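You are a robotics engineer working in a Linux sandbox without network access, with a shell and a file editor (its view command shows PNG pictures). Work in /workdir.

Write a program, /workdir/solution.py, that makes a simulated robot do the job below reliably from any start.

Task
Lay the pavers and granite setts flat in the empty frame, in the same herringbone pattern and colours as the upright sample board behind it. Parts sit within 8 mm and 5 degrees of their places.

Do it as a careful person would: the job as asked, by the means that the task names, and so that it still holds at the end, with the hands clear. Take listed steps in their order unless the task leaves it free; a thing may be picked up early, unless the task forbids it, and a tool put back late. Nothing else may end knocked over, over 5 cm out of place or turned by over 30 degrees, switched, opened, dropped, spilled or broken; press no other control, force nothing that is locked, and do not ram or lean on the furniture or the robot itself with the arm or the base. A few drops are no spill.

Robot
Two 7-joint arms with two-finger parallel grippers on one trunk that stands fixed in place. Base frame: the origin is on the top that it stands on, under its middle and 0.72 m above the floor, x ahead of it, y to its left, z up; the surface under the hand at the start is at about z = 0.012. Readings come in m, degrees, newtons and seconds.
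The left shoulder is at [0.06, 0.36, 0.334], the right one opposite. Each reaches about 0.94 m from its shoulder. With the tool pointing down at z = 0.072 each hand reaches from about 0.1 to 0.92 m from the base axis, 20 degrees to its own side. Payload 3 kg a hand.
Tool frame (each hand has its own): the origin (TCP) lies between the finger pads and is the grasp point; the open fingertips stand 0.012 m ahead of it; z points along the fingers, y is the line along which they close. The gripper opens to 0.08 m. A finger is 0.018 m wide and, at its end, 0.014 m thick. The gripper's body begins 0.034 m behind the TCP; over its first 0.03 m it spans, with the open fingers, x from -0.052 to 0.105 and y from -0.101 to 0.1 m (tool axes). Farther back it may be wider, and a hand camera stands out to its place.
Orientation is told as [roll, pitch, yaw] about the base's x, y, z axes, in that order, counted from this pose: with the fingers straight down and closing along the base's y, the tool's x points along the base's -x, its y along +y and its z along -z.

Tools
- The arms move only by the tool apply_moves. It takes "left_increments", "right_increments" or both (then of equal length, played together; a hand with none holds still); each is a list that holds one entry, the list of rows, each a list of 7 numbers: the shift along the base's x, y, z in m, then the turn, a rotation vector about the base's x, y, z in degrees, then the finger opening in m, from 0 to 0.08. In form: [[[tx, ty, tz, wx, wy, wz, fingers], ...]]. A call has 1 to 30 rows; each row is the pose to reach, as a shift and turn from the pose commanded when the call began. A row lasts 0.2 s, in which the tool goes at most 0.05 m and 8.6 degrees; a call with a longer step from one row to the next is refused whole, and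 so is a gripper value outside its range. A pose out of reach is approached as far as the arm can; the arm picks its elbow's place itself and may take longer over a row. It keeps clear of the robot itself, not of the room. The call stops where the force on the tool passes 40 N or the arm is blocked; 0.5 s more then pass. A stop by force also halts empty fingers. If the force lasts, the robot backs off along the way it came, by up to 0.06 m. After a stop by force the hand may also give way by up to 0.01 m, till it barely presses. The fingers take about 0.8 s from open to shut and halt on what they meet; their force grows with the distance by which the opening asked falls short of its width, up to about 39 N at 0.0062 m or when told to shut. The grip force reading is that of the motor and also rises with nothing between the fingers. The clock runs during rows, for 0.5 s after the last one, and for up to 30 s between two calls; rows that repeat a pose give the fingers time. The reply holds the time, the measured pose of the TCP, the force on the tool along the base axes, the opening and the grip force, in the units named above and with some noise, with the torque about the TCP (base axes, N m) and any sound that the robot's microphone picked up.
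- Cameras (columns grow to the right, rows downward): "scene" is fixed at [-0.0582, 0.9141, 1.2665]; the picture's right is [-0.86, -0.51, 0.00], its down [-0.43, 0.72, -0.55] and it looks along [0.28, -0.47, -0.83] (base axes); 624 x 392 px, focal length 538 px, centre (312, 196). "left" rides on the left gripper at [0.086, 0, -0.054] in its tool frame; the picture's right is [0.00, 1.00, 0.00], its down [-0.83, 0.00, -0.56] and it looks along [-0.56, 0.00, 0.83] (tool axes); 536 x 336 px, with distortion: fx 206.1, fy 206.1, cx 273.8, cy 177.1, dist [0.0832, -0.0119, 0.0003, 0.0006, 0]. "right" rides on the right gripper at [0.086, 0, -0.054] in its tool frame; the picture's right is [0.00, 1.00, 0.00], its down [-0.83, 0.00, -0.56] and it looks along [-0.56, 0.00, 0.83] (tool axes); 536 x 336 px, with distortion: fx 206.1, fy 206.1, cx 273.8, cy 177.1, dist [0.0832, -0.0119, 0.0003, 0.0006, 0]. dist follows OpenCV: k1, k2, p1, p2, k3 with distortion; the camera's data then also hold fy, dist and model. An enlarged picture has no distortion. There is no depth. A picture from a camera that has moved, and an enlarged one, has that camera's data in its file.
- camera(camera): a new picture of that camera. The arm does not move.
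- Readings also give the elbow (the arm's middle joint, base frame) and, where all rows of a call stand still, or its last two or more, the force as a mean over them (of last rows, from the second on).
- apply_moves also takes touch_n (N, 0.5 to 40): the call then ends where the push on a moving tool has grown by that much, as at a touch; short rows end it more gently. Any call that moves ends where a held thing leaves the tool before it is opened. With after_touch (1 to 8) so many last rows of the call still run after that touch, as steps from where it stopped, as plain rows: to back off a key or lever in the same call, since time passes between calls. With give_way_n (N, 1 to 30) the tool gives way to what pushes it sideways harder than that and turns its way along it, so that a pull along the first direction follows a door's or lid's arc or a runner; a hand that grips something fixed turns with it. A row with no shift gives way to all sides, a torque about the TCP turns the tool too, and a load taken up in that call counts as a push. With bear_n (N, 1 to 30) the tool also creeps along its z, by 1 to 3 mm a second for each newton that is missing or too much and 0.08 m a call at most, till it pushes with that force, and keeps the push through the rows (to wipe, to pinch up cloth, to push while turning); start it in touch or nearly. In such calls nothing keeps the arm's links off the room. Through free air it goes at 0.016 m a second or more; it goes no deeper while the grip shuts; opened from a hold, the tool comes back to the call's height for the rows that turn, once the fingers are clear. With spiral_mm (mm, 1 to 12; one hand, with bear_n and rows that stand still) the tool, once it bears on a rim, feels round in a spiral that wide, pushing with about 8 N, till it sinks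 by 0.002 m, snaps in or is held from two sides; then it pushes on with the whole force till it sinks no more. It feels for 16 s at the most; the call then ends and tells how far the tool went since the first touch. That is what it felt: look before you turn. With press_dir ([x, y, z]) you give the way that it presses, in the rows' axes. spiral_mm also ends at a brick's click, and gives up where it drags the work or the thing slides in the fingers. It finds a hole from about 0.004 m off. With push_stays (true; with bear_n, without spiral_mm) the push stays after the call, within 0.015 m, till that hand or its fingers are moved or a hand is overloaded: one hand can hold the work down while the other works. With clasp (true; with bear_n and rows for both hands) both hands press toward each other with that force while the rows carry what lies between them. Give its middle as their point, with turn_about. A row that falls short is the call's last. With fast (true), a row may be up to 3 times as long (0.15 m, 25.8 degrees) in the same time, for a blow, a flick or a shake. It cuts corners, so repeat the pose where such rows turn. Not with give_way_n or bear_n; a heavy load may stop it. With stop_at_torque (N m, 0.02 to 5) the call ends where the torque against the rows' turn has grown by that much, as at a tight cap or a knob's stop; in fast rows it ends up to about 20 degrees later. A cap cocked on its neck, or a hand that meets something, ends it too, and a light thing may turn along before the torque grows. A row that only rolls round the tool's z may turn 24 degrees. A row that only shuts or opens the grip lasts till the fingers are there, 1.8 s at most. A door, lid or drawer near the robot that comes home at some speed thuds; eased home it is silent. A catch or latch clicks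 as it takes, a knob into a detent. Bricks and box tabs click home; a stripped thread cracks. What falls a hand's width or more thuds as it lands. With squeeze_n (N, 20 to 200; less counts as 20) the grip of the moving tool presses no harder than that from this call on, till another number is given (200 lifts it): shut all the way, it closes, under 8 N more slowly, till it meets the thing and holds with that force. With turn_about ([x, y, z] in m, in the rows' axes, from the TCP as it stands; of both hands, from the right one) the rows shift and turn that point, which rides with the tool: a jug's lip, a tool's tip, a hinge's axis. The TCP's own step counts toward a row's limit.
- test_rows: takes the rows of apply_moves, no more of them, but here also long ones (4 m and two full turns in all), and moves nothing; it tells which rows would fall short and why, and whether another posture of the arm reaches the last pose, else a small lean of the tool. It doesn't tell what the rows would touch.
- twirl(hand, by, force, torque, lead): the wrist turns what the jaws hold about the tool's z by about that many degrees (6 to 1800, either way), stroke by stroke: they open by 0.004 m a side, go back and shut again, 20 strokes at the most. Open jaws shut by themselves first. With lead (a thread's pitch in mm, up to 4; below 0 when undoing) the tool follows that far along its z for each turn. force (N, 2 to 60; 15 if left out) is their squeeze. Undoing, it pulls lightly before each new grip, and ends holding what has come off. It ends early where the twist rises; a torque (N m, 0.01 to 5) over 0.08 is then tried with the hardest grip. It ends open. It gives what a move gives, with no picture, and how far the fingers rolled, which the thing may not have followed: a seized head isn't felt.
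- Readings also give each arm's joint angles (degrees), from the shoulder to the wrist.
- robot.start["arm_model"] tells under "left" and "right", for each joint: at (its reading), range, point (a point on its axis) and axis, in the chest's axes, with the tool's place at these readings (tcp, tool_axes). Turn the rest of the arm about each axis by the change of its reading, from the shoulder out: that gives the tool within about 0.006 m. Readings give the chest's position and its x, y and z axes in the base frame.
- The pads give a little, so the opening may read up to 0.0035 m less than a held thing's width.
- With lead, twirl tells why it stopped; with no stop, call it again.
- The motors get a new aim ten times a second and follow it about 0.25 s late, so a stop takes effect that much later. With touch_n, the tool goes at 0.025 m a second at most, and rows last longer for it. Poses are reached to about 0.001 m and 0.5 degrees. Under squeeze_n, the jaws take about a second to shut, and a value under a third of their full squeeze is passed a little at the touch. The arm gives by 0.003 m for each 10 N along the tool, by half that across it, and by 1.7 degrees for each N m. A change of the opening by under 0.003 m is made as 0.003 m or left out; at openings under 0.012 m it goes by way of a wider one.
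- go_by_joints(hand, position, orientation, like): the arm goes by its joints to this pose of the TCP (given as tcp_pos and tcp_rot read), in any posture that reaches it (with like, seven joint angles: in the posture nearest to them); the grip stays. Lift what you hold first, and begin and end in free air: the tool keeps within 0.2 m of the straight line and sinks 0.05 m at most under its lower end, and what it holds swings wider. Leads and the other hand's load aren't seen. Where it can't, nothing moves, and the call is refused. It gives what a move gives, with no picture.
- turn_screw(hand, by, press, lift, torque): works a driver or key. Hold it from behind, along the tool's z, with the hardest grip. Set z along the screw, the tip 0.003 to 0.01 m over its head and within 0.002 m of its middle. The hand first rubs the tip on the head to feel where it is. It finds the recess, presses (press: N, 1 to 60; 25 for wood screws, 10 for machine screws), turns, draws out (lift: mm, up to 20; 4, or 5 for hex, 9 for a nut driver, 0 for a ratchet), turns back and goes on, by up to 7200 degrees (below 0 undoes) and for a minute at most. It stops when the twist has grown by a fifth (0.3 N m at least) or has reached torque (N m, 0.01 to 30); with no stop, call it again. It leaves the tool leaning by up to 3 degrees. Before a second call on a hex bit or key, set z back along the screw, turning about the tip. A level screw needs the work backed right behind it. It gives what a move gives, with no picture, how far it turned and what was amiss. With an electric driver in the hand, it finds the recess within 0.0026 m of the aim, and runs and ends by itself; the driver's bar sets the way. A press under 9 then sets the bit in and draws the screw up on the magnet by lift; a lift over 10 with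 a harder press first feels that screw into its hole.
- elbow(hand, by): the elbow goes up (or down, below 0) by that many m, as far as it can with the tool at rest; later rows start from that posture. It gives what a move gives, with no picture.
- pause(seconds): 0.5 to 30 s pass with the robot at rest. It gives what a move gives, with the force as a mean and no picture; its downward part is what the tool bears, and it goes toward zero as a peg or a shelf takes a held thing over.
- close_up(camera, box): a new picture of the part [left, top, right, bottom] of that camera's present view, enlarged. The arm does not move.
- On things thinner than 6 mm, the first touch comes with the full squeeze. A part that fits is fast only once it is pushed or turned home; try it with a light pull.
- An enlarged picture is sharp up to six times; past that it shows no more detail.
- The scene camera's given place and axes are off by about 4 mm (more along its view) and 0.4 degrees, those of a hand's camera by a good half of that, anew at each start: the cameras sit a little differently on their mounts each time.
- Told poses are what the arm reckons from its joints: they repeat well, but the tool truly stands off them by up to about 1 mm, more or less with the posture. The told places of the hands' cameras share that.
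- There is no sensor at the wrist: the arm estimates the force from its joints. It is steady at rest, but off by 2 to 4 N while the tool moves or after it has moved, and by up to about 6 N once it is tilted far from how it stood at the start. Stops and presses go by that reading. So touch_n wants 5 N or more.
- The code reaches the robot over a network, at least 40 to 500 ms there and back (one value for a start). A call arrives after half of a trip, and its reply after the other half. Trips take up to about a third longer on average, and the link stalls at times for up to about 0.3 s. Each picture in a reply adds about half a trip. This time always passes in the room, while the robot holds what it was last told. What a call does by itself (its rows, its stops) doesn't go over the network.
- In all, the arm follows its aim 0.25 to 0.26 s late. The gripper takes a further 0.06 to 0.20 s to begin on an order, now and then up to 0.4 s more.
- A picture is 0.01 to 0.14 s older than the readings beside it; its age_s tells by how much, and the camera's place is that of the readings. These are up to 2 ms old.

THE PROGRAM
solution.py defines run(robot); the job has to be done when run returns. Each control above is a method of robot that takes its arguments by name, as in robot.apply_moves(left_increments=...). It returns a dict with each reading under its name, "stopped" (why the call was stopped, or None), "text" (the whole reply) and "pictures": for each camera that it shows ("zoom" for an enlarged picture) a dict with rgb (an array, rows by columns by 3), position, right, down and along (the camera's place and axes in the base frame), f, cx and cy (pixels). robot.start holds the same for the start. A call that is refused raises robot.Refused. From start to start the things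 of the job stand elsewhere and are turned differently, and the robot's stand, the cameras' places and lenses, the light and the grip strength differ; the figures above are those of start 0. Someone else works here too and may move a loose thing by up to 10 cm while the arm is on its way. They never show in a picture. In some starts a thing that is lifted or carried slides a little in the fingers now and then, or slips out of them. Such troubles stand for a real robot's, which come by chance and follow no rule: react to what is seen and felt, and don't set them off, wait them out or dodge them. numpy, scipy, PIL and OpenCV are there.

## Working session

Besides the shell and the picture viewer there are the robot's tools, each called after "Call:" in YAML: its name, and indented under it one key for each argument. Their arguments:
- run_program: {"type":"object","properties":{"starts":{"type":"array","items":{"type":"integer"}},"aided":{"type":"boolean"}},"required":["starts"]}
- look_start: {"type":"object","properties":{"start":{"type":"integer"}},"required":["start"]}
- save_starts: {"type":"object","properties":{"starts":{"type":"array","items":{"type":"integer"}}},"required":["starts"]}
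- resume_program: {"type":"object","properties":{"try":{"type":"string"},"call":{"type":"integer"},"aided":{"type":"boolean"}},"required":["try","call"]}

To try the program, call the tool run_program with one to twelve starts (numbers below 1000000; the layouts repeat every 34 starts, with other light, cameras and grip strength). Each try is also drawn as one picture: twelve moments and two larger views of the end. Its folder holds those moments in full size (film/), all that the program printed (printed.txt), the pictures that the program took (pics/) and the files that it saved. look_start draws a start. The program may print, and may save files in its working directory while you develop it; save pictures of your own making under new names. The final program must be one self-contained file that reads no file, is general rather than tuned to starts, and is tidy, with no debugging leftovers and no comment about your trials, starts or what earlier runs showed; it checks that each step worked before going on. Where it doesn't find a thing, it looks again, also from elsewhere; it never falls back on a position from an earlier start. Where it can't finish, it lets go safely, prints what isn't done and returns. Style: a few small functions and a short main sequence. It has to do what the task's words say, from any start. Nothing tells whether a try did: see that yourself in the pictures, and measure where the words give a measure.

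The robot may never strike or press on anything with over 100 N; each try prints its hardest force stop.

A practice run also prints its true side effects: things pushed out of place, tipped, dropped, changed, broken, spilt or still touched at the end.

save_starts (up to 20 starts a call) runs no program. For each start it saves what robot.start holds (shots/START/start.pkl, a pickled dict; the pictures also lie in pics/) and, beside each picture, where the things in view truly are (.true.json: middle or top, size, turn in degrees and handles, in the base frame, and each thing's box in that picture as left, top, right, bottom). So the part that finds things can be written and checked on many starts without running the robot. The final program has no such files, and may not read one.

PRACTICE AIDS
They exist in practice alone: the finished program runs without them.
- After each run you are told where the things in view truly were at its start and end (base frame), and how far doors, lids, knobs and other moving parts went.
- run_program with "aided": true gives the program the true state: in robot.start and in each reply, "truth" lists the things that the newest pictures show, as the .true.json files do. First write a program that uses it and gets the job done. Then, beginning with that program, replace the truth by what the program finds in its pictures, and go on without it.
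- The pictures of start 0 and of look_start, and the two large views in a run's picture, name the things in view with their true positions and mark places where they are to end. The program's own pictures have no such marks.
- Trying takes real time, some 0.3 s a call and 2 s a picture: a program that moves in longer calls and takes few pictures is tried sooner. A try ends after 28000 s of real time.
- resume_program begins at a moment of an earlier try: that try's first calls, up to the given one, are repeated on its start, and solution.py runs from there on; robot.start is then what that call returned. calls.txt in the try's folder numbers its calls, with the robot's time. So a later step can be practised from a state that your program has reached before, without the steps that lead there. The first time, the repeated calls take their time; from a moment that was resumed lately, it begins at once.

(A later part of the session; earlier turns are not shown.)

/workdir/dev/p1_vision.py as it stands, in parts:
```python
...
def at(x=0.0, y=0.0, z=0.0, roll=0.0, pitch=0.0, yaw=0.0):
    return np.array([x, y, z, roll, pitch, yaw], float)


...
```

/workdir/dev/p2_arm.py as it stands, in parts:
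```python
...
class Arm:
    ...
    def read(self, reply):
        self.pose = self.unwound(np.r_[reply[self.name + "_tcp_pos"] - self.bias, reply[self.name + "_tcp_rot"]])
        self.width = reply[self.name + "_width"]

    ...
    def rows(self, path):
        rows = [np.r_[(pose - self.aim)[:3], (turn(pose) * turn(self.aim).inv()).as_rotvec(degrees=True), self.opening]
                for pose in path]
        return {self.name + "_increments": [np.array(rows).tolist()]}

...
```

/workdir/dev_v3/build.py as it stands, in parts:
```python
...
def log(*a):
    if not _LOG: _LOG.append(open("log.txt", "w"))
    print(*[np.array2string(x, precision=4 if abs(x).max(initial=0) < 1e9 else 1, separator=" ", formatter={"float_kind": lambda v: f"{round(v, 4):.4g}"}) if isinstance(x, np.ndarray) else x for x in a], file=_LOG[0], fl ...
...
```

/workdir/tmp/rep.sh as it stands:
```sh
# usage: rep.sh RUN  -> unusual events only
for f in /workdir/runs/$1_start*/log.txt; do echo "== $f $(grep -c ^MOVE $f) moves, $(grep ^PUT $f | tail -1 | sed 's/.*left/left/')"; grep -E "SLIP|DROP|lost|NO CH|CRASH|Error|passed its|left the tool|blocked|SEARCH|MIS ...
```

Call:
run_program:
  starts: [0,1,2,6]
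  aided: true

```text
start 0: the program ran to its end; ended at 923 s after 745 calls; force stops 0; side effects: none; picture: runs/017_start0/film.png
truly, at the start (base frame, m): granite sett middle [0.221, 0.184, 0.015], turned 72.0 degrees; beige paver middle [0.586, -0.324, 0.015], turned -10.0 degrees; beige paver middle [0.595, -0.106, 0.015], turned 25.0 degrees; granite sett middle [0.254, 0.102, 0.015], turned -92.0 degrees; red paver middle [0.415, 0.505, 0.015], turned 1.0 degrees; red paver middle [0.639, 0.537, 0.015], turned -15.0 degrees; red paver middle [0.347, 0.405, 0.015], turned 30.0 degrees; red paver middle [0.451, -0.104, 0.015], turned -2.0 degrees; granite sett middle [0.199, 0.262, 0.015], turned -104.0 degrees; beige paver middle [0.375, 0.606, 0.015], turned -37.0 degrees; beige paver middle [0.557, 0.41, 0.015], turned 47.0 degrees; beige paver middle [0.586, -0.219, 0.015], turned -18.0 degrees; granite sett middle [0.235, 0.401, 0.015], turned -74.0 degrees; red paver middle [0.422, -0.29, 0.015], turned -7.0 degrees; red paver middle [0.299, -0.137, 0.015], turned -26.0 degrees; granite sett middle [0.25, -0.05, 0.015], turned -90.0 degrees
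truly, at the end (base frame, m): granite sett middle [0.503, 0.305, 0.027], turned 0.0 degrees; beige paver middle [0.375, 0.15, 0.027], turned 0.0 degrees; beige paver middle [0.478, 0.254, 0.027], turned 0.0 degrees; granite sett middle [0.348, 0.202, 0.027], turned -90.0 degrees; red paver middle [0.4, 0.228, 0.027], turned -91.0 degrees; red paver middle [0.452, 0.176, 0.027], turned -90.0 degrees; red paver middle [0.349, 0.279, 0.027], turned -90.0 degrees; red paver middle [0.401, 0.023, 0.027], turned 90.0 degrees; granite sett middle [0.452, -0.004, 0.027], turned 88.0 degrees; beige paver middle [0.427, 0.304, 0.027], turned 0.0 degrees; beige paver middle [0.478, 0.048, 0.027], turned 180.0 degrees; beige paver middle [0.427, 0.099, 0.027], turned -1.0 degrees; granite sett middle [0.502, 0.201, 0.027], turned 179.0 degrees; granite sett middle [0.349, -0.004, 0.027], turned -90.0 degrees; red paver middle [0.349, 0.073, 0.027], turned 90.0 degrees; red paver middle [0.504, 0.124, 0.027], turned -90.0 degrees
All parts are laid.

start 1: the program ran to its end; ended at 760 s after 432 calls; force stops 1, the hardest at 40 N; side effects: none; picture: runs/017_start1/film.png
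truly, at the start (base frame, m): granite sett middle [0.212, 0.085, 0.015], turned -82.0 degrees; beige paver middle [0.591, -0.412, 0.015], turned 171.0 degrees; beige paver middle [0.605, -0.191, 0.015], turned -2.0 degrees; granite sett middle [0.234, 0.012, 0.015], turned -84.0 degrees; red paver middle [0.353, 0.408, 0.015], turned -10.0 degrees; red paver middle [0.601, 0.484, 0.015], turned 20.0 degrees; red paver middle [0.35, 0.326, 0.015], turned -9.0 degrees; red paver middle [0.373, -0.207, 0.015], turned 35.0 degrees; granite sett middle [0.223, 0.216, 0.015], turned -114.0 degrees; beige paver middle [0.449, 0.526, 0.015], turned -13.0 degrees; beige paver middle [0.607, 0.349, 0.015], turned -24.0 degrees; beige paver middle [0.593, -0.3, 0.015], turned -4.0 degrees; granite sett middle [0.26, -0.059, 0.015], turned -89.0 degrees; granite sett middle [0.24, 0.361, 0.015], turned 169.0 degrees; red paver middle [0.433, -0.388, 0.015], turned -5.0 degrees; red paver middle [0.35, -0.31, 0.015], turned 4.0 degrees
truly, at the end (base frame, m): granite sett middle [0.504, 0.205, 0.027], turned 179.0 degrees; beige paver middle [0.477, 0.153, 0.027], turned 180.0 degrees; beige paver middle [0.426, -0.001, 0.027], turned -2.0 degrees; granite sett middle [0.35, 0.102, 0.027], turned -180.0 degrees; red paver middle [0.401, 0.128, 0.027], turned -90.0 degrees; red paver middle [0.504, 0.025, 0.027], turned -90.0 degrees; red paver middle [0.35, 0.179, 0.027], turned 90.0 degrees; red paver middle [0.452, 0.075, 0.027], turned 90.0 degrees; granite sett middle [0.503, 0.103, 0.027], turned -180.0 degrees; beige paver middle [0.375, 0.05, 0.027], turned 0.0 degrees; beige paver middle [0.426, 0.204, 0.027], turned 0.0 degrees; beige paver middle [0.47, -0.065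, 0.037], turned -13.0 degrees; granite sett middle [0.26, -0.059, 0.015], turned -89.0 degrees; granite sett middle [0.24, 0.361, 0.015], turned 169.0 degrees; red paver middle [0.376, -0.4, 0.015], turned -7.0 degrees; red paver middle [0.35, -0.31, 0.015], turned 4.0 degrees
Not laid: grey, grey, grey, red, red, beige

start 2: the program ran to its end; ended at 902 s after 526 calls; force stops 0; side effects: none; picture: runs/017_start2/film.png
truly, at the start (base frame, m): granite sett middle [0.226, 0.186, 0.015], turned -93.0 degrees; beige paver middle [0.539, -0.306, 0.015], turned 39.0 degrees; beige paver middle [0.54, -0.124, 0.015], turned -10.0 degrees; granite sett middle [0.259, 0.106, 0.015], turned -76.0 degrees; red paver middle [0.39, 0.498, 0.015], turned 0.0 degrees; red paver middle [0.592, 0.567, 0.015], turned -55.0 degrees; red paver middle [0.389, 0.418, 0.015], turned -10.0 degrees; red paver middle [0.409, -0.099, 0.015], turned -33.0 degrees; granite sett middle [0.247, 0.283, 0.015], turned -75.0 degrees; beige paver middle [0.47, 0.6, 0.015], turned 161.0 degrees; beige paver middle [0.623, 0.388, 0.015], turned -8.0 degrees; beige paver middle [0.543, -0.207, 0.015], turned -1.0 degrees; granite sett middle [0.24, 0.018, 0.015], turned -75.0 degrees; granite sett middle [0.277, 0.446, 0.015], turned -155.0 degrees; red paver middle [0.362, -0.313, 0.015], turned -22.0 degrees; red paver middle [0.369, -0.209, 0.015], turned -18.0 degrees
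truly, at the end (base frame, m): granite sett middle [0.503, 0.202, 0.027], turned 180.0 degrees; beige paver middle [0.426, 0.305, 0.027], turned 0.0 degrees; beige paver middle [0.427, 0.1, 0.027], turned 0.0 degrees; granite sett middle [0.349, 0.201, 0.027], turned -90.0 degrees; red paver middle [0.35, 0.074, 0.027], turned -90.0 degrees; red paver middle [0.503, 0.125, 0.027], turned -90.0 degrees; red paver middle [0.401, 0.02, 0.027], turned -90.0 degrees; red paver middle [0.349, 0.279, 0.027], turned -89.0 degrees; granite sett middle [0.453, -0.004, 0.027], turned -88.0 degrees; beige paver middle [0.478, 0.254, 0.027], turned -180.0 degrees; beige paver middle [0.478, 0.048, 0.027], turned 0.0 degrees; beige paver middle [0.374, 0.151, 0.027], turned 0.0 degrees; granite sett middle [0.504, -0.002, 0.027], turned -89.0 degrees; granite sett middle [0.349, -0.003, 0.027], turned -180.0 degrees; red paver middle [0.401, 0.228, 0.027], turned -90.0 degrees; red paver middle [0.452, 0.177, 0.027], turned -90.0 degrees
All parts are laid.

start 6: the program ran to its end; ended at 4748 s after 2781 calls; force stops 50, the hardest at 64 N; side effects: none; picture: runs/017_start6/film.png
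truly, at the start (base frame, m): granite sett middle [0.238, -0.007, 0.015], turned -107.0 degrees; beige paver middle [0.559, -0.518, 0.015], turned 106.0 degrees; beige paver middle [0.545, -0.291, 0.015], turned 5.0 degrees; granite sett middle [0.254, -0.084, 0.015], turned -179.0 degrees; red paver middle [0.502, 0.314, 0.015], turned 0.0 degrees; red paver middle [0.629, 0.334, 0.015], turned 18.0 degrees; red paver middle [0.422, 0.219, 0.015], turned -12.0 degrees; red paver middle [0.404, -0.317, 0.015], turned -4.0 degrees; granite sett middle [0.269, 0.068, 0.015], turned -98.0 degrees; beige paver middle [0.409, 0.435, 0.015], turned -34.0 degrees; beige paver middle [0.633, 0.197, 0.015], turned 18.0 degrees; beige paver middle [0.583, -0.366, 0.015], turned -2.0 degrees; granite sett middle [0.235, -0.171, 0.015], turned 110.0 degrees; granite sett middle [0.213, 0.179, 0.015], turned -90.0 degrees; red paver middle [0.305, -0.51, 0.015], turned 27.0 degrees; red paver middle [0.444, -0.418, 0.015], turned 19.0 degrees
truly, at the end (base frame, m): granite sett middle [0.503, -0.205, 0.027], turned -179.0 degrees; beige paver middle [0.426, 0.107, 0.027], turned 0.0 degrees; beige paver middle [0.424, -0.098, 0.027], turned -3.0 degrees; granite sett middle [0.379, -0.148, 0.037], turned 111.0 degrees; red paver middle [0.503, -0.076, 0.027], turned -91.0 degrees; red paver middle [0.347, 0.081, 0.027], turned -90.0 degrees; red paver middle [0.399, 0.031, 0.027], turned -90.0 degrees; red paver middle [0.354, -0.331, 0.015], turned 90.0 degrees; granite sett middle [0.451, -0.203, 0.027], turned -90.0 degrees; beige paver middle [0.476, 0.054, 0.027], turned -1.0 degrees; beige paver middle [0.477, -0.152, 0.027], turned -1.0 degrees; beige paver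 middle [0.373, -0.045, 0.027], turned 0.0 degrees; granite sett middle [0.503, 0.003, 0.027], turned 180.0 degrees; granite sett middle [0.348, 0.005, 0.027], turned 180.0 degrees; red paver middle [0.496, -0.356, 0.025], turned 73.0 degrees; red paver middle [0.451, -0.022, 0.027], turned 89.0 degrees
Not laid: grey, red, red
```

```bash
cd /workdir && bash tmp/rep.sh 017 200 45
```

```text
== /workdir/runs/017_start0/log.txt 28 moves, left 0
  lost beige [0.4218 0.4095 0.015 0 0 90.26] 0.37 
  lost beige [0.3864 0.61 0.015 0 0 -38.59] 0.29 
DROP grey [0.4885 0.2025 0.0915 0.2 -0.1 -0.1] [('granite sett', [0.477, 0.203, 0.027], -180.0, 0)]
SLIPPED [0.4885 0.2025 0.0915 0.2 -0.1 -0.1] 0.0
MOVE nudges
DROP red [0.4687 0.4431 0.0921 0.1 0 -34.6] []
SLIPPED [0.4687 0.4431 0.0921 0.1 0 -34.6] 0.0
DROP red [0.4519 0.1644 0.0917 0 0 -90.1] [('red paver', [0.43, 0.176, 0.027], -100.0, 180)]
SLIPPED [0.4519 0.1644 0.0917 0 0 -90.1] 0.0
MOVE nudges
DROP red [0.3817 0.2003 0.0917 -0.1 0.1 76.8] [('red paver', [0.385, 0.18, 0.057], 76.0, 0)]
SLIPPED [0.3817 0.2003 0.0917 -0.1 0.1 76.8] 0.0
  lost red [0.3925 0.2254 0.027 0 0 -98.01] 0.49 TRUE [-5.5 -0.6  0.  -6. ] t0
  SEARCH red [0.3849 0.1808 0.0568 1.428 -0.7612 76.62] 0.63 TRUE [-0.1  0.8 -0.2  0.6] t0
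MISSING ['red'] [('red paver', [0.398, 0.226, 0.027], -92.0, 0)]
MOVE nudges
MOVE clearings
DROP red [0.3748 -0.0906 0.0919 0 0 7.5] [('red paver', [0.363, -0.094, 0.032], 39.0, 36)]
SLIPPED [0.3748 -0.0906 0.0919 0 0 7.5] 0.0
  SEARCH red [0.3635 -0.0934 0.0328 -32.92 -5.647 38.53] 0.68 TRUE [ 0.5  0.6  0.8 -0.5] t36
MISSING [] []
MOVE nudges
MOVE clearings
  lost red [0.3548 -0.0974 0.0328 -32.92 -5.647 38.37] 0.25 TRUE [-3.2 16.6 17.8 16.4] t0
SLIPPED [0.2499 0.4056 0.0615 -0.1 15.3 16.2] 0.0495
== /workdir/runs/017_start1/log.txt 16 moves, left 6
DROP beige [0.4259 0.2048 0.0917 -0.1 -0.1 0.1] [('beige paver', [0.421, 0.198, 0.027], -2.0, 0)]
SLIPPED [0.4259 0.2048 0.0917 -0.1 -0.1 0.1] 0.0
MOVE nudges
DROP beige [0.4743 -0.1029 0.0914 -0.1 -0.2 -2.1] [('beige paver', [0.47, -0.065, 0.037], -13.0, 90)]
SLIPPED [0.4743 -0.1029 0.0914 -0.1 -0.2 -2.1] 0.0
  SEARCH beige [0.4701 -0.0693 0.0439 -28.09 -1.292 -15.5] 0.33 TRUE [ 0.1 -4.3  6.9 -2.5] t90
MISSING ['beige'] [('beige paver', [0.47, -0.065, 0.037], -13.0, 90)]
  right to [0.4325 -0.388 0.0255 0 0 -4.532] 0.064 w 0.0636 [-1.2, 0.9, 4.7] STOP 5   passed its limit at 40 N (the reading 347.9
  lost red [0.4283 -0.3978 0.015 0 0 6.86] 0.19 
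MOVE nudges
NO CHOICE [('grey', [0.243, -0.153, 0.015, 0.0, 0.0, 10.004]), ('grey', [0.241, 0.362, 0.015, 0.0, 0.0, -10.874]), ('red', [0.376, -0.4, 0.015, 0.0, 0.0, -6.331]), ('red', [0.35, -0.307, 0.015, 0.0, 0
NO CHOICE [('red', [0.351, -0.31, 0.015, 0.0, 0.0, 4.053]), ('red', [0.376, -0.4, 0.015, 0.0, 0.0, -6.248]), ('grey', [0.243, -0.153, 0.015, 0.0, 0.0, 10.09]), ('grey', [0.26, -0.059, 0.015, 0.0, 0.0,
NO CHOICE [('red', [0.351, -0.31, 0.015, 0.0, 0.0, 4.042]), ('red', [0.376, -0.4, 0.015, 0.0, 0.0, -6.364]), ('grey', [0.243, -0.152, 0.015, 0.0, 0.0, 10.392]), ('grey', [0.26, -0.059, 0.015, 0.0, 0.0
NO CHOICE [('red', [0.351, -0.31, 0.015, 0.0, 0.0, 3.785]), ('grey', [0.243, -0.153, 0.015, 0.0, 0.0, 9.969]), ('red', [0.378, -0.4, 0.015, 0.0, 0.0, -6.578]), ('grey', [0.26, -0.059, 0.015, 0.0, 0.0,
== /workdir/runs/017_start2/log.txt 22 moves, left 0
  lost red [0.5886 0.5575 0.015 0 0 126.6] 0.15 
MOVE shifts
  lost beige [0.5836 0.4257 0.015 0 0 -3.229] 0.33 TRUE [-19.4  15.7   0.    6.8] t0
DROP red [0.3957 0.2003 0.0915 0 0.3 -56] [('red paver', [0.397, 0.221, 0.057], -52.0, 0)]
SLIPPED [0.3957 0.2003 0.0915 0 0.3 -56] 0.0
  lost beige [0.3735 0.1518 0.027 0 0 0.5367] 0.51 TRUE [-0.5  0.8  0.   0.5] t0
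  lost grey [0.3398 0.201 0.027 0 0 0.4262] 0.46 TRUE [-9.2 -1.   0.   0.4] t0
  lost beige [0.3505 0.1246 0.027 0 0 95.3] 0.42 
  lost beige [0.5005 0.2544 0.027 0 0 1.549] 0.68 TRUE [22.5  0.4  0.   1.5] t0
  lost beige [0.4251 0.3119 0.027 0 0 -9.374] 0.61 TRUE [-0.9  6.9  0.  -9.4] t0
  lost red [0.3992 0.2255 0.027 0 0 -92.64] 0.52 TRUE [-1.8 -2.5  0.  -2.6] t0
  SEARCH beige [0.4767 0.255 0.027 -0.5148 0.5204 -1.586] 0.59 TRUE [-1.3  1.   0.  -1.6] t0
  SEARCH red [0.3967 0.221 0.0564 -0.5442 -0.7106 -53.14] 0.6 TRUE [-0.3 -0.  -0.6 -1.1] t0
MISSING ['red', 'beige'] [('beige paver', [0.426, 0.305, 0.027], 0.0, 0), ('red paver', [0.401, 0.228, 0.027], -90.0, 0)]
MOVE clearings
  lost beige [0.3733 0.1513 0.027 0 0 -0.575] 0.51 TRUE [-0.7  0.3 -0.  -0.6] t0
MOVE nudges
== /workdir/runs/017_start6/log.txt 120 moves, left 3
  lost red [0.6295 0.353 0.015 0 0 36.31] 0.2 
MOVE shifts
DROP grey [0.4224 -0.1591 0.0913 -0.1 0.2 0.2] [('granite sett', [0.372, -0.184, 0.037], 170.0, 90)]
SLIPPED [0.4224 -0.1591 0.0913 -0.1 0.2 0.2] 0.0
  SEARCH grey [0.3658 -0.1842 0.0499 -2.284 36.97 -11.83] 0.45 TRUE [-6.2 -0.2 12.9 -1.8] t90
MISSING ['grey'] [('granite sett', [0.372, -0.184, 0.037], 170.0, 90)]
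DROP grey [0.452 -0.2044 0.0917 0.1 -0.3 0.2] [('granite sett', [0.372, -0.184, 0.037], 170.0, 90), ('granite sett', [0.447, -0.212, 0.034], -89.0, 21)]
SLIPPED [0.452 -0.2044 0.0917 0.1 -0.3 0.2] 0.0
MOVE nudges
  right to [0.3922 -0.1843 0.0755 0 0.2183 90.02] 0 w 0.0499 [0.6, 0.2, -0.7] STOP 3   passed its limit at 49 N (the reading 739.2
  right to [0.3922 -0.1851 0.075 0 0.5721 90.02] 0 w 0.0499 [0.5, -0.5, 3.8] STOP 3   passed its limit at 49 N (the reading 744.7
DROP red [0.3972 -0.2173 0.0909 -0.1 0.2 82.6] [('granite sett', [0.371, -0.182, 0.037], -143.0, 90), ('red paver', [0.388, -0.247, 0.047], 74.0, 42)]
  lost red [0.403 -0.1779 0.027 0 0 77.14] 0.27 
  SEARCH red [0.397 -0.2342 0.0413 -0.4355 0.0002 14.64] 0.58 TRUE [  0.    0.8   0.3 -72.4] t0
  SEARCH grey [0.38 -0.1493 0.0463 10.7 46.92 -153.5] 0.48 TRUE [ 8.  -0.3  9.3 22.5] t90
MISSING ['grey'] [('granite sett', [0.372, -0.149, 0.037], 94.0, 90)]
MOVE clearings
  lost red [0.3938 -0.2429 0.0413 -0.4355 0.0002 34.39] 0.27 TRUE [ -3.2  -7.9   0.3 -52.6] t0
  SEARCH red [0.3969 -0.2347 0.0413 -0.1232 0.1282 -56.88] 0.7 TRUE [-0.1  0.3  0.3 36.1] t0
  SEARCH grey [0.377 -0.1464 0.0393 8.974 -15.16 81.52] 0.63 TRUE [  5.    2.6   2.3 -12.5] t90
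MISSING [] [('granite sett', [0.372, -0.149, 0.037], 94.0, 90)]
MOVE clearings
  lost grey [0.3646 -0.147 0.0393 8.974 -15.16 83.01] 0.41 TRUE [ -7.4   2.    2.3 -11. ] t90
MOVE clearings
  lost grey [0.371 -0.1482 0.027 0 0 1.73] 0.45 TRUE [ -1.    0.8 -10.   -2.3] t90
MOVE clearings
  lost grey [0.3708 -0.1471 0.027 0 0 -2.852] 0.49 TRUE [ -1.2   1.9 -10.   -6.9] t90
MOVE clearings
  lost grey [0.3708 -0.1497 0.027 0 0 -0.4046] 0.43 TRUE [ -1.2  -0.7 -10.   -4.4] t90
MOVE clearings
  lost grey [0.3714 -0.1489 0.027 0 0 -3.318] 0.45 TRUE [ -0.6   0.1 -10.   -7.3] t90
MOVE clearings
  lost grey [0.3706 -0.1502 0.027 0 0 2.229] 0.45 TRUE [ -1.4  -1.2 -10.   -1.8] t90
MOVE clearings
  lost grey [0.3723 -0.1486 0.027 0 0 1.226] 0.45 TRUE [  0.3   0.4 -10.   -2.8] t90
MOVE clearings
  lost grey [0.3716 -0.1501 0.027 0 0 3.251] 0.44 TRUE [ -0.4  -1.1 -10.   -0.7] t90
MOVE clearings
  lost grey [0.3718 -0.1489 0.027 0 0 2.535] 0.46 TRUE [ -0.2   0.1 -10.   -1.5] t90
  lost grey [0.375 -0.1534 0.027 0 0 13.87] 0.39 TRUE [  3.   -4.4 -10.    9.9] t90
MOVE clearings
  right to [0.4012 -0.1762 0.0568 0 0.3924 90.02] 0 w 0.0499 [2.6, 1.6, -1.6] STOP 3   passed its limit at 45 N (the reading 1168.5
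DROP red [0.4611 -0.348 0.0916 0.2 0.1 90.3] [('granite sett', [0.372, -0.15, 0.037], 22.0, 90), ('red paver', [0.496, -0.356, 0.025], 73.0, 90)]
SLIPPED [0.4611 -0.348 0.0916 0.2 0.1 90.3] 0.0
  right to [0.4012 -0.1776 0.0566 0 0.1261 90.02] 0 w 0.0499 [2.5, 0.7, 0.1] STOP 2   passed its limit at 43 N (the reading 1287.0
```

```bash
cd /workdir
grep -B22 -A8 "SLIPPED .0.2499" runs/017_start0/log.txt | cut -c1-220; grep -B12 -A12 "lost red .0.3548" runs/017_start0/log.txt | cut -c1-200
```

```text
  kept beige [0.4267 0.0996 0.027 0 0 -0.1964] 0.98 TRUE [-0.3  0.6  0.  -0.2] t0
  kept red [0.4003 0.0249 0.027 0 0 89.13] 0.97 TRUE [0.3 1.9 0.  0.1] t0
  kept beige [0.4776 0.0484 0.027 0 0 -180] 0.95 TRUE [-0.4  0.4  0.  -0. ] t0
  kept beige [0.3752 0.1506 0.027 0 0 0.4555] 0.95 TRUE [0.2 0.6 0.  0.5] t0
  kept red [0.3495 0.0728 0.027 0 0 89.92] 0.9 TRUE [ 0.5 -0.2  0.  -0.1] t0
  kept grey [0.3485 0.2027 0.027 0 0 0.1843] 0.88 TRUE [0.5 0.7 0.  0.2] t0
PUT red [-1.158 -0.3226 0 0 0 -0.0899] True left 1
  right to [0.36 -0.6 0.35 0 0 0] 0.08 err [0.2 -0.3 -0.1 0.2 -0.1 -0.1] w 0.08 [1.0, 0.1, 1.1]  828.5
CHOOSE grips left grey [0.2355 0.4017 0.015 0 0 16.12] grip [-0.0089 0 -0.0132 0 -15 0] 0.064 2.42 to [0.3492 -0.0031 0.027 0 0 0.0055]
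MOVE layings
  left to [0.2694 0.4115 0.1124 -0 15 16.12] 0.07 err [-0.4367 0.2077 -0.0333 0 -0.1 -0.021] w 0.0698 [0.4, -1.7, 0.7]  844.0
  picture 118
  kept grey [0.2355 0.4018 0.015 0 0 16.23] 0.88 TRUE [0.5 0.8 0.  0.2] t0
  left to [0.2477 0.4053 0.0506 0 15 16.23] 0.064 err [-0.3802 -0.2924 -0.3141 0.1 -0 -0.0318] w 0.064 [-0.3, -1.8, -0.2]  846.7
  left to [0.2412 0.4035 0.0255 0 15 16.23] 0.064 err [2.181 0.3886 7.5 0.1 -0 -0.0318] w 0.064 [0.1, -0.4, -0.4]  848.9
  left to [0.2412 0.4035 0.0255 0 15 16.23] 0 err [2.181 0.2886 7.5 0.1 -0.1 -0.1318] w 0.0495 [0.3, -0.9, -0.5]  850.4
  picture 119
  gripped TRUE [2.7 2.1 7.5 0.1] t0
  left to [0.2537 0.4071 0.0915 0 15 16.23] 0 err [-4.444 -0.8287 -34.3 -0 -0.1 -0.0318] w 0.0495 [-0.5, -1.0, -4.2]  851.5
  left to [0.3552 -0.0031 0.0915 -0 15 0.0055] 0 err [-106 409.5 -32.9 0 -0 16.19] w 0.0495 [0.0, -1.4, -3.1]  852.3
  left to [0.3552 -0.0031 0.0915 -0 15 0.0055] 0 err [-105.3 408.9 -31.6 0 -0 16.19] w 0.0495 [0.0, -0.6, -2.9]  853.1
  left to [0.2412 0.4035 0.0915 0 15 16.23] 0 err [8.681 2.189 -30 -0.1 0.3 -0.0318] w 0.0495 [-0.3, -1.3, -2.8]  854.0
SLIPPED [0.2499 0.4056 0.0615 -0.1 15.3 16.2] 0.0495
  left to [0.2499 0.4056 0.02 -0.1 15.3 16.2] 0 err [-0.1 -0.2 13.2 0 0.1 -0.1] w 0.0495 [0.2, -1.7, -2.5] STOP 16 (left hand): the force on the tool changed by as much as was asked; the  857.8
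  left to [0.2498 0.4054 0.0332 -0.1 15.4 16.1] 0.0575 err [0 0.1 0.1 0 0 0] w 0.0577 [0.5, -1.9, -0.6]  859.0
  left to [0.2498 0.4055 0.13 -0.1 15.4 16.1] 0.0575 err [0.3 0.48 -67.2 0 0 0.1] w 0.0577 [-0.4, -1.2, 0.0]  860.0
  left to [0.2498 0.4055 0.0628 -0.1 15.4 16.2] 0.08 err [0.3 0.38 0 0 0 -0.1] w 0.0796 [-0.3, -1.3, 0.7]  861.5
  picture 120
  new grey [0.2416 0.4025 0.015 0 0 16.27] 0.79 TRUE [-0.4  0.5  0.   0.3] t0
PUT grey [-111.5 405.3 -4.51 0.0966 -0.1 16.07] False left 1
  left to [0.36 0.6 0.35 0 0 0] 0.08 err [-0.0701 -0.2573 -0.3 -0.1 -0.1 0.5] w 0.0796 [0.0, -1.8, -0.9]  866.2
  kept red [0.4002 0.2285 0.027 0 0 89.85] 0.94 TRUE [ 0.2  0.5 -0.   0.9] t0
  kept grey [0.3484 0.2022 0.027 0 0 0.0374] 0.94 TRUE [0.4 0.2 0.  0. ] t0
  kept beige [0.3753 0.1509 0.027 0 0 0.2352] 0.94 TRUE [0.3 0.9 0.  0.2] t0
  kept grey [0.5021 0.2014 0.027 0 0 -0.7389] 0.9 TRUE [ 0.1  0.4 -0.   0.3] t0
  kept red [0.3492 0.2777 0.027 0 0 -90.49] 0.87 TRUE [ 0.2 -1.3  0.  -0.5] t0
PUT beige [0.5168 -0.1497 0 0 0 0.2297] True left 2
CHOOSE grips right red [0.3635 -0.0934 0.0328 -32.92 -5.647 38.53] grip [0.0245 0 -0.0155 0 0 0] 0.064 8.28 to [0.3152 -0.1294 0.015 0 0 0.0055]
MOVE clearings
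  right to [0.3019 -0.0692 0.1185 -32.92 -5.647 38.53] 0.07 err [-0.9213 0.3832 -0.4407 -0.1792 -0.0531 0.1678] w 0.0698 [2.3, 1.0, -0.8]  794.4
  picture 112
  new red [0.3578 -0.1135 0.015 0 0 22.05] 0.72 TRUE [-0.2  0.5  0.   0.1] t0
  kept grey [0.4515 -0.0034 0.027 0 0 -181.8] 0.69 TRUE [-0.5  0.6  0.   0.2] t0
  lost red [0.3548 -0.0974 0.0328 -32.92 -5.647 38.37] 0.25 TRUE [-3.2 16.6 17.8 16.4] t0
  right to [0.3017 -0.0691 0.13 -32.96 -5.657 38.57] 0.07 err [-0.237 0.4066 -0.2 -0.1434 -0.0425 0.1343] w 0.0698 [0.0, 2.3, -0.9]  795.9
  right to [0.3017 -0.0691 0.13 -32.99 -5.666 38.59] 0.08 err [-0.337 0.4066 -0.26 -0.1147 -0.034 0.1074] w 0.08 [0.2, 2.3, -1.0]  797.6
  picture 113
  kept red [0.3582 -0.1135 0.015 0 0 22.17] 0.83 TRUE [0.2 0.5 0.  0.2] t0
PUT red [39.54 32.09 17.82 -32.92 -5.647 38.36] False left 2
CHOOSE grips right red [0.3582 -0.1135 0.015 0 0 22.17] grip [0 0 -0.0105 0 0 0] 0.064 0.0 to [0.3492 0.074 0.027 0 0 90.01]
MOVE layings
  right to [0.3582 -0.1135 0.1155 0 0 22.17] 0.07 err [0.1872 0.1976 -0.2 0.2 0 0.23] w 0.0698 [0.9, 0.2, -1.5]  801.1
  picture 114
  kept red [0.3579 -0.1138 0.015 0 0 22.36] 0.87 TRUE [-0.1  0.2  0.   0.4] t0
  right to [0.3579 -0.1138 0.0515 0 0 22.36] 0.064 err [-0.2976 0.577 0.7 0.2 0.1 -0.261] w 0.064 [0.4, -0.3, 0.6]  803.0
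  right to [0.3579 -0.1138 0.0255 0 0 22.36] 0.064 err [-0.2976 0.477 0.1 0.2 0 -0.261] w 0.064 [-0.3, 0.7, 1.5]  805.6
```

```bash
cd /workdir && ls runs/017_start0; grep -n -E " 84[0-9]\.| 85[0-9]\.| 86[0-9]\." runs/017_start0/calls.txt | cut -c1-260 | head -40; grep -B14 "CHOOSE grips left grey .0.2355" runs/017_start0/log.txt | grep " to " | cut -c1-200; grep -A30 "PUT grey .-111.5" runs/017_start0/log.txt | cut -c1-200
```

```text
calls.txt
dump.pkl
film
film.png
log.txt
pics
printed.txt
solution.py
642:642 844.0 s apply_moves
643:643 844.1 s close_up
644:644 846.7 s apply_moves
645:645 848.9 s apply_moves
646:646 850.4 s apply_moves
647:647 850.5 s close_up
648:648 851.5 s apply_moves
649:649 852.3 s apply_moves
650:650 853.1 s apply_moves
651:651 854.0 s apply_moves
652:652 857.8 s apply_moves
653:653 859.0 s apply_moves
654:654 860.0 s apply_moves
655:655 860.1 s test_rows
656:656 861.5 s apply_moves
657:657 861.6 s close_up
658:658 862.6 s test_rows
659:659 866.2 s apply_moves
660:660 869.9 s go_by_joints
  right to [0.3502 0.075 0.057 0 0.0445 90.01] 0 err [0.0951 0.0964 -0.1052 0.1 0.1555 -0.2055] w 0.0499 [-4.7, 0.1, -4.1]  816.7
  right to [0.3492 0.074 0.057 0 0.0445 90.01] 0 err [-0.0049 0.5964 0.1948 0.1 0.1555 -0.1055] w 0.0499 [-2.8, 0.6, -3.6]  818.0
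  right to [0.3492 0.0741 0.057 0.02 0.0756 89.98] 0.0579 err [-0.0039 0.4771 0.0558 0.08 0.1244 -0.0844] w 0.0577 [-3.0, 0.5, -0.6]  819.2
  right to [0.3492 0.0742 0.13 0.036 0.1005 89.97] 0.0579 err [-0.0032 -0.4183 -0.2 -0.136 -0.1005 -0.0675] w 0.0577 [-1.4, 0.1, 0.4]  820.4
  right to [0.3492 0.0742 0.13 0.0088 0.0804 89.95] 0.08 err [-0.0032 -0.3183 -0.26 -0.1088 -0.0804 -0.054] w 0.08 [-1.3, 0.0, 0.3]  821.9
  right to [0.36 -0.6 0.35 0 0 0] 0.08 err [0.2 -0.3 -0.1 0.2 -0.1 -0.1] w 0.08 [1.0, 0.1, 1.1]  828.5
CHOOSE grips left grey [0.2355 0.4017 0.015 0 0 16.12] grip [-0.0089 0 -0.0132 0 -15 0] 0.064 2.42 to [0.3492 -0.0031 0.027 0 0 0.0055]
PUT grey [-111.5 405.3 -4.51 0.0966 -0.1 16.07] False left 1
  left to [0.36 0.6 0.35 0 0 0] 0.08 err [-0.0701 -0.2573 -0.3 -0.1 -0.1 0.5] w 0.0796 [0.0, -1.8, -0.9]  866.2
CHOOSE grips left grey [0.2416 0.4025 0.015 0 0 16.27] grip [-0.0031 0 -0.0117 0 -15 0] 0.064 1.73 to [0.3492 -0.0031 0.027 0 0 0.0055]
MOVE layings
  left to [0.2697 0.4107 0.1124 0 15 16.27] 0.07 err [-0.0733 -0.2666 -0.2333 -0.1 -0.1 -0.074] w 0.0694 [1.2, -2.2, -1.2]  880.7
  picture 121
  kept grey [0.2417 0.4029 0.015 0 0 16.37] 0.88 TRUE [-0.3  0.9  0.   0.4] t0
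  left to [0.2539 0.4064 0.0506 0 15 16.37] 0.064 err [-0.6909 -0.401 -0.8141 -0.1 -0 -0.1704] w 0.0636 [-0.9, -2.2, -1.7]  882.9
  left to [0.2475 0.4045 0.0255 0 15 16.37] 0.064 err [-0.4344 -0.1043 0.3 -0.1 -0 -0.1704] w 0.0636 [-0.1, -0.1, 0.4]  885.5
  left to [0.2475 0.4045 0.0255 0 15 16.37] 0 err [0.6656 0.2957 -0.4 -0.1 -0 -0.2704] w 0.0499 [-0.1, -2.8, 2.5]  887.1
  picture 122
  gripped TRUE [ 0.4  1.2 -0.4  0.1] t0
  left to [0.2599 0.4082 0.0915 0 15 16.37] 0 err [0.2493 -0.6517 -0.1 0 0.4 -0.0704] w 0.0499 [-1.7, -2.8, -1.9]  888.5
  left to [0.3552 -0.0031 0.0915 -0 15 0.0055] 0 err [0.0176 -0.2151 0.2 0 -0 -0.2055] w 0.0499 [-0.2, -1.9, -2.4]  892.5
  picture 123
  held 0.78 [0.1414 0 0.1176 -0 -0.0164 -0] TRUE [ 0.4  1.7 -0.7 -0.2] t0
  lower [-6 -6] 0.021500000000000002
  left to [0.3491 -0.0091 0.0754 0 15.02 0.0055] 0 err [-0.3439 -0.0151 0.0193 -0 -0.0164 -0.2055] w 0.0499 [0.2, -2.0, -3.7]  894.6
  left to [0.3561 -0.0021 0.0589 0 15.02 0.0055] 0 err [0.6561 -0.2151 -0.2807 0.1 -0.0164 0.2945] w 0.0499 [-0.7, -1.2, -1.5]  897.0
  left to [0.3551 -0.0031 0.0589 0 15.02 0.0055] 0 err [0.3561 -0.0151 -0.6807 0.1 -0.0164 0.2945] w 0.0499 [-0.4, -1.6, -1.8]  898.2
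  left to [0.3551 -0.0031 0.0587 0.02 15.01 0.0644] 0.0579 err [0.3849 -0.0121 -0.5445 0.08 -0.0131 0.2356] w 0.0577 [-0.6, -1.3, 0.2]  899.4
  left to [0.3552 -0.0031 0.13 0.036 15.01 0.1115] 0.0579 err [-0.3921 0.2903 -0.2 0.064 -0.0105 0.2885] w 0.0577 [-1.3, -0.8, -2.4]  900.6
  left to [0.3552 -0.0031 0.13 0.0488 15.01 0.1692] 0.08 err [-0.3921 0.2903 -0.16 0.0512 -0.0084 0.1308] w 0.08 [-1.4, -0.9, -2.6]  902.1
  picture 124
  kept red [0.3998 0.0236 0.027 0 0 89.92] 1.01 TRUE [-1.2  0.6  0.  -0.1] t0
  kept grey [0.4512 -0.0028 0.027 0 0 -181.3] 1.0 TRUE [-0.8  1.2  0.   0.7] t0
  kept grey [0.3485 -0.0031 0.027 0 0 0.2408] 1.0 TRUE [-0.5  0.9  0.   0.2] t0
  kept red [0.3492 0.0724 0.027 0 0 89.8] 0.96 TRUE [ 0.2 -0.6  0.  -0.2] t0
PUT grey [-0.6833 0.0533 0 0 0 0.2354] True left 0
  left to [0.36 0.6 0.35 0 0 0] 0.08 err [0.3299 -0.0573 0.3 -0.1 0.1 -0.2] w 0.08 [-1.2, 0.8, -0.4]  907.5
  right to [0.4552 0.1506 0.27 0 10 0] 0.08 err [-0.4964 0.0295 0.3 -0.2 0.1 -0.1] w 0.08 [-1.4, -1.9, -0.1]  915.0
```

```bash
cd /workdir && cat > dev/t_stuck.py <<'E'

def run(robot):
    L = Arm(robot, "left"); L.opening = 0.064
    log(robot.start["left_joint angles"], robot.start["left_elbow"])
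    try:
        for j in robot.start["arm_model"]["left"]["joints"]: log(j["range"])
    except Exception as e: log(repr(e))
    def mv(p, stride=0.04, **o):
        path = L.path([p], stride, 7.5)
        log("TEST", robot.test_rows(**L.rows(L.path([p], 2, 80)))["text"][:400])
        log("TESTFINE", robot.test_rows(**L.rows(path[:30]))["text"][:400])
        r = robot.apply_moves(**L.rows(path + path[-1:]), **o); L.read(r); L.aim = L.pose
        log("MOVE", p, L.pose, r["left_joint angles"], r["left_elbow"], r["stopped"], "\n   ", r["text"][:500].split("clock")[0])
    mv(at(0.2412, 0.4035, 0.0335, pitch=15, yaw=16.23), 0.003, touch_n=8)
    mv(at(0.2412, 0.4035, 0.0255, pitch=15, yaw=16.23), 0.003, touch_n=8)
    mv(at(0.2537, 0.4071, 0.0915, pitch=15, yaw=16.23))
    mv(at(0.2537, 0.4071, 0.13, pitch=15, yaw=16.23))
    mv(at(0.29, 0.4171, 0.13, pitch=15, yaw=16.23))
E
python3 dev/build.py dev/t_stuck.py
```

```text
875 lines
```

Call:
resume_program:
  try: "017_start0"
  call: 644
  aided: true

```text
start 0: the program ran to its end; ended at 854 s after 15 calls; force stops 0; side effects: none; picture: runs/018_start0/film.png
truly, at the start (base frame, m): granite sett middle [0.221, 0.184, 0.015], turned 72.0 degrees; beige paver middle [0.586, -0.324, 0.015], turned -10.0 degrees; beige paver middle [0.595, -0.106, 0.015], turned 25.0 degrees; granite sett middle [0.254, 0.102, 0.015], turned -92.0 degrees; red paver middle [0.415, 0.505, 0.015], turned 1.0 degrees; red paver middle [0.639, 0.537, 0.015], turned -15.0 degrees; red paver middle [0.347, 0.405, 0.015], turned 30.0 degrees; red paver middle [0.451, -0.104, 0.015], turned -2.0 degrees; granite sett middle [0.199, 0.262, 0.015], turned -104.0 degrees; beige paver middle [0.375, 0.606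, 0.015], turned -37.0 degrees; beige paver middle [0.557, 0.41, 0.015], turned 47.0 degrees; beige paver middle [0.586, -0.219, 0.015], turned -18.0 degrees; granite sett middle [0.235, 0.401, 0.015], turned -74.0 degrees; red paver middle [0.422, -0.29, 0.015], turned -7.0 degrees; red paver middle [0.299, -0.137, 0.015], turned -26.0 degrees; granite sett middle [0.25, -0.05, 0.015], turned -90.0 degrees
truly, at the end (base frame, m): granite sett middle [0.503, 0.305, 0.027], turned 0.0 degrees; beige paver middle [0.375, 0.15, 0.027], turned 0.0 degrees; beige paver middle [0.478, 0.254, 0.027], turned 0.0 degrees; granite sett middle [0.348, 0.202, 0.027], turned -90.0 degrees; red paver middle [0.4, 0.228, 0.027], turned -91.0 degrees; red paver middle [0.452, 0.176, 0.027], turned -90.0 degrees; red paver middle [0.349, 0.279, 0.027], turned -90.0 degrees; red paver middle [0.4, 0.023, 0.027], turned 89.0 degrees; granite sett middle [0.452, -0.004, 0.027], turned 88.0 degrees; beige paver middle [0.427, 0.304, 0.027], turned 0.0 degrees; beige paver middle [0.478, 0.048, 0.027], turned 180.0 degrees; beige paver middle [0.427, 0.099, 0.027], turned 0.0 degrees; granite sett middle [0.235, 0.401, 0.015], turned -74.0 degrees; red paver middle [0.349, 0.073, 0.027], turned 90.0 degrees; granite sett middle [0.504, -0.005, 0.027], turned -91.0 degrees
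```

```bash
cd /workdir && ls -d runs/018*; cat runs/018*/log.txt | cut -c1-520
```

```text
runs/018_start0
[-75.4, -66.1, 103.9, 173.7, 88.8, 74.3, -48.1] [0.062, 0.0522, 0.4439]
KeyError('joints')
TEST left hand would fall short: row 1 (row 1: the arm would meet the robot's body; short by 0.003 m and 0.0 degrees; no clear posture reaches the last pose from here; it does with the tool turned by [-13.0, 7.0, 3.0] degrees about the base axes)
TESTFINE every row is in reach
MOVE [0.2412 0.4035 0.0335 0 15 16.23] [0.2424 0.4037 0.0366 0 15 16.1] [-77.2, -65.5, 108.2, 173.3, 92.5, 72.8, -49.2] [0.07, 0.0518, 0.4422] None 
    
TEST left hand would fall short: row 1 (row 1: the arm would meet the robot's body; short by 0.011 m and 0.0 degrees; no clear posture reaches the last pose from here; it does with the tool turned by [-13.0, 7.0, 3.0] degrees about the base axes)
TESTFINE left hand would fall short: row 2, 3, 4 (row 2: the arm would meet the robot's body; short by 0.006 m and 0.0 degrees; no clear posture reaches the last pose from here; it does with the tool turned by [-13.0, 7.0, 3.0] degrees about the base axes)
MOVE [0.2412 0.4035 0.0255 0 15 16.23] [0.2424 0.4037 0.0367 0.1 15 16.1] [-77.2, -65.5, 108.2, 173.3, 92.5, 72.8, -49.2] [0.07, 0.0518, 0.4422] None 
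    
TEST left hand would fall short: row 1 (row 1: joint 4 at its end (1 is at the shoulder); short by 0.036 m and 0.0 degrees; another posture of the arm reaches the last pose)
TESTFINE left hand would fall short: row 1, 2 (row 1: joint 4 at its end (1 is at the shoulder); short by 0.01 m and 0.0 degrees; another posture of the arm reaches the last pose)
MOVE [0.2537 0.4071 0.0915 0 15 16.23] [0.2479 0.4052 0.0543 0.1 15 16.2] [-73.7, -72.4, 104.0, 173.7, 90.2, 80.7, -48.2] [0.051, 0.043, 0.4109] None 
    
TEST left hand would fall short: row 1 (row 1: the arm would meet the robot's body; short by 0.074 m and 0.0 degrees; no clear posture reaches the last pose from here; it does with the tool turned by [-14.0, -4.0, 4.0] degrees about the base axes)
TESTFINE left hand would fall short: row 1, 2 (row 1: the arm would meet the robot's body; short by 0.036 m and 0.0 degrees; no clear posture reaches the last pose from here; it does with the tool turned by [-14.0, -4.0, 4.0] degrees about the base axes)
MOVE [0.2537 0.4071 0.13 0 15 16.23] [0.248 0.4054 0.0567 0 15 16.2] [-73.0, -74.1, 103.6, 173.9, 90.1, 82.5, -48.1] [0.0461, 0.0409, 0.4021] None 
    
TEST every row is in reach
TESTFINE every row is in reach
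MOVE [0.29 0.4171 0.13 0 15 16.23] [0.2903 0.4173 0.1303 0.1 15 16.1] [-77.6, -78.8, 85.3, 168.1, 71.7, 89.8, -48.5] [0.074, 0.0409, 0.4022] None 
    
```

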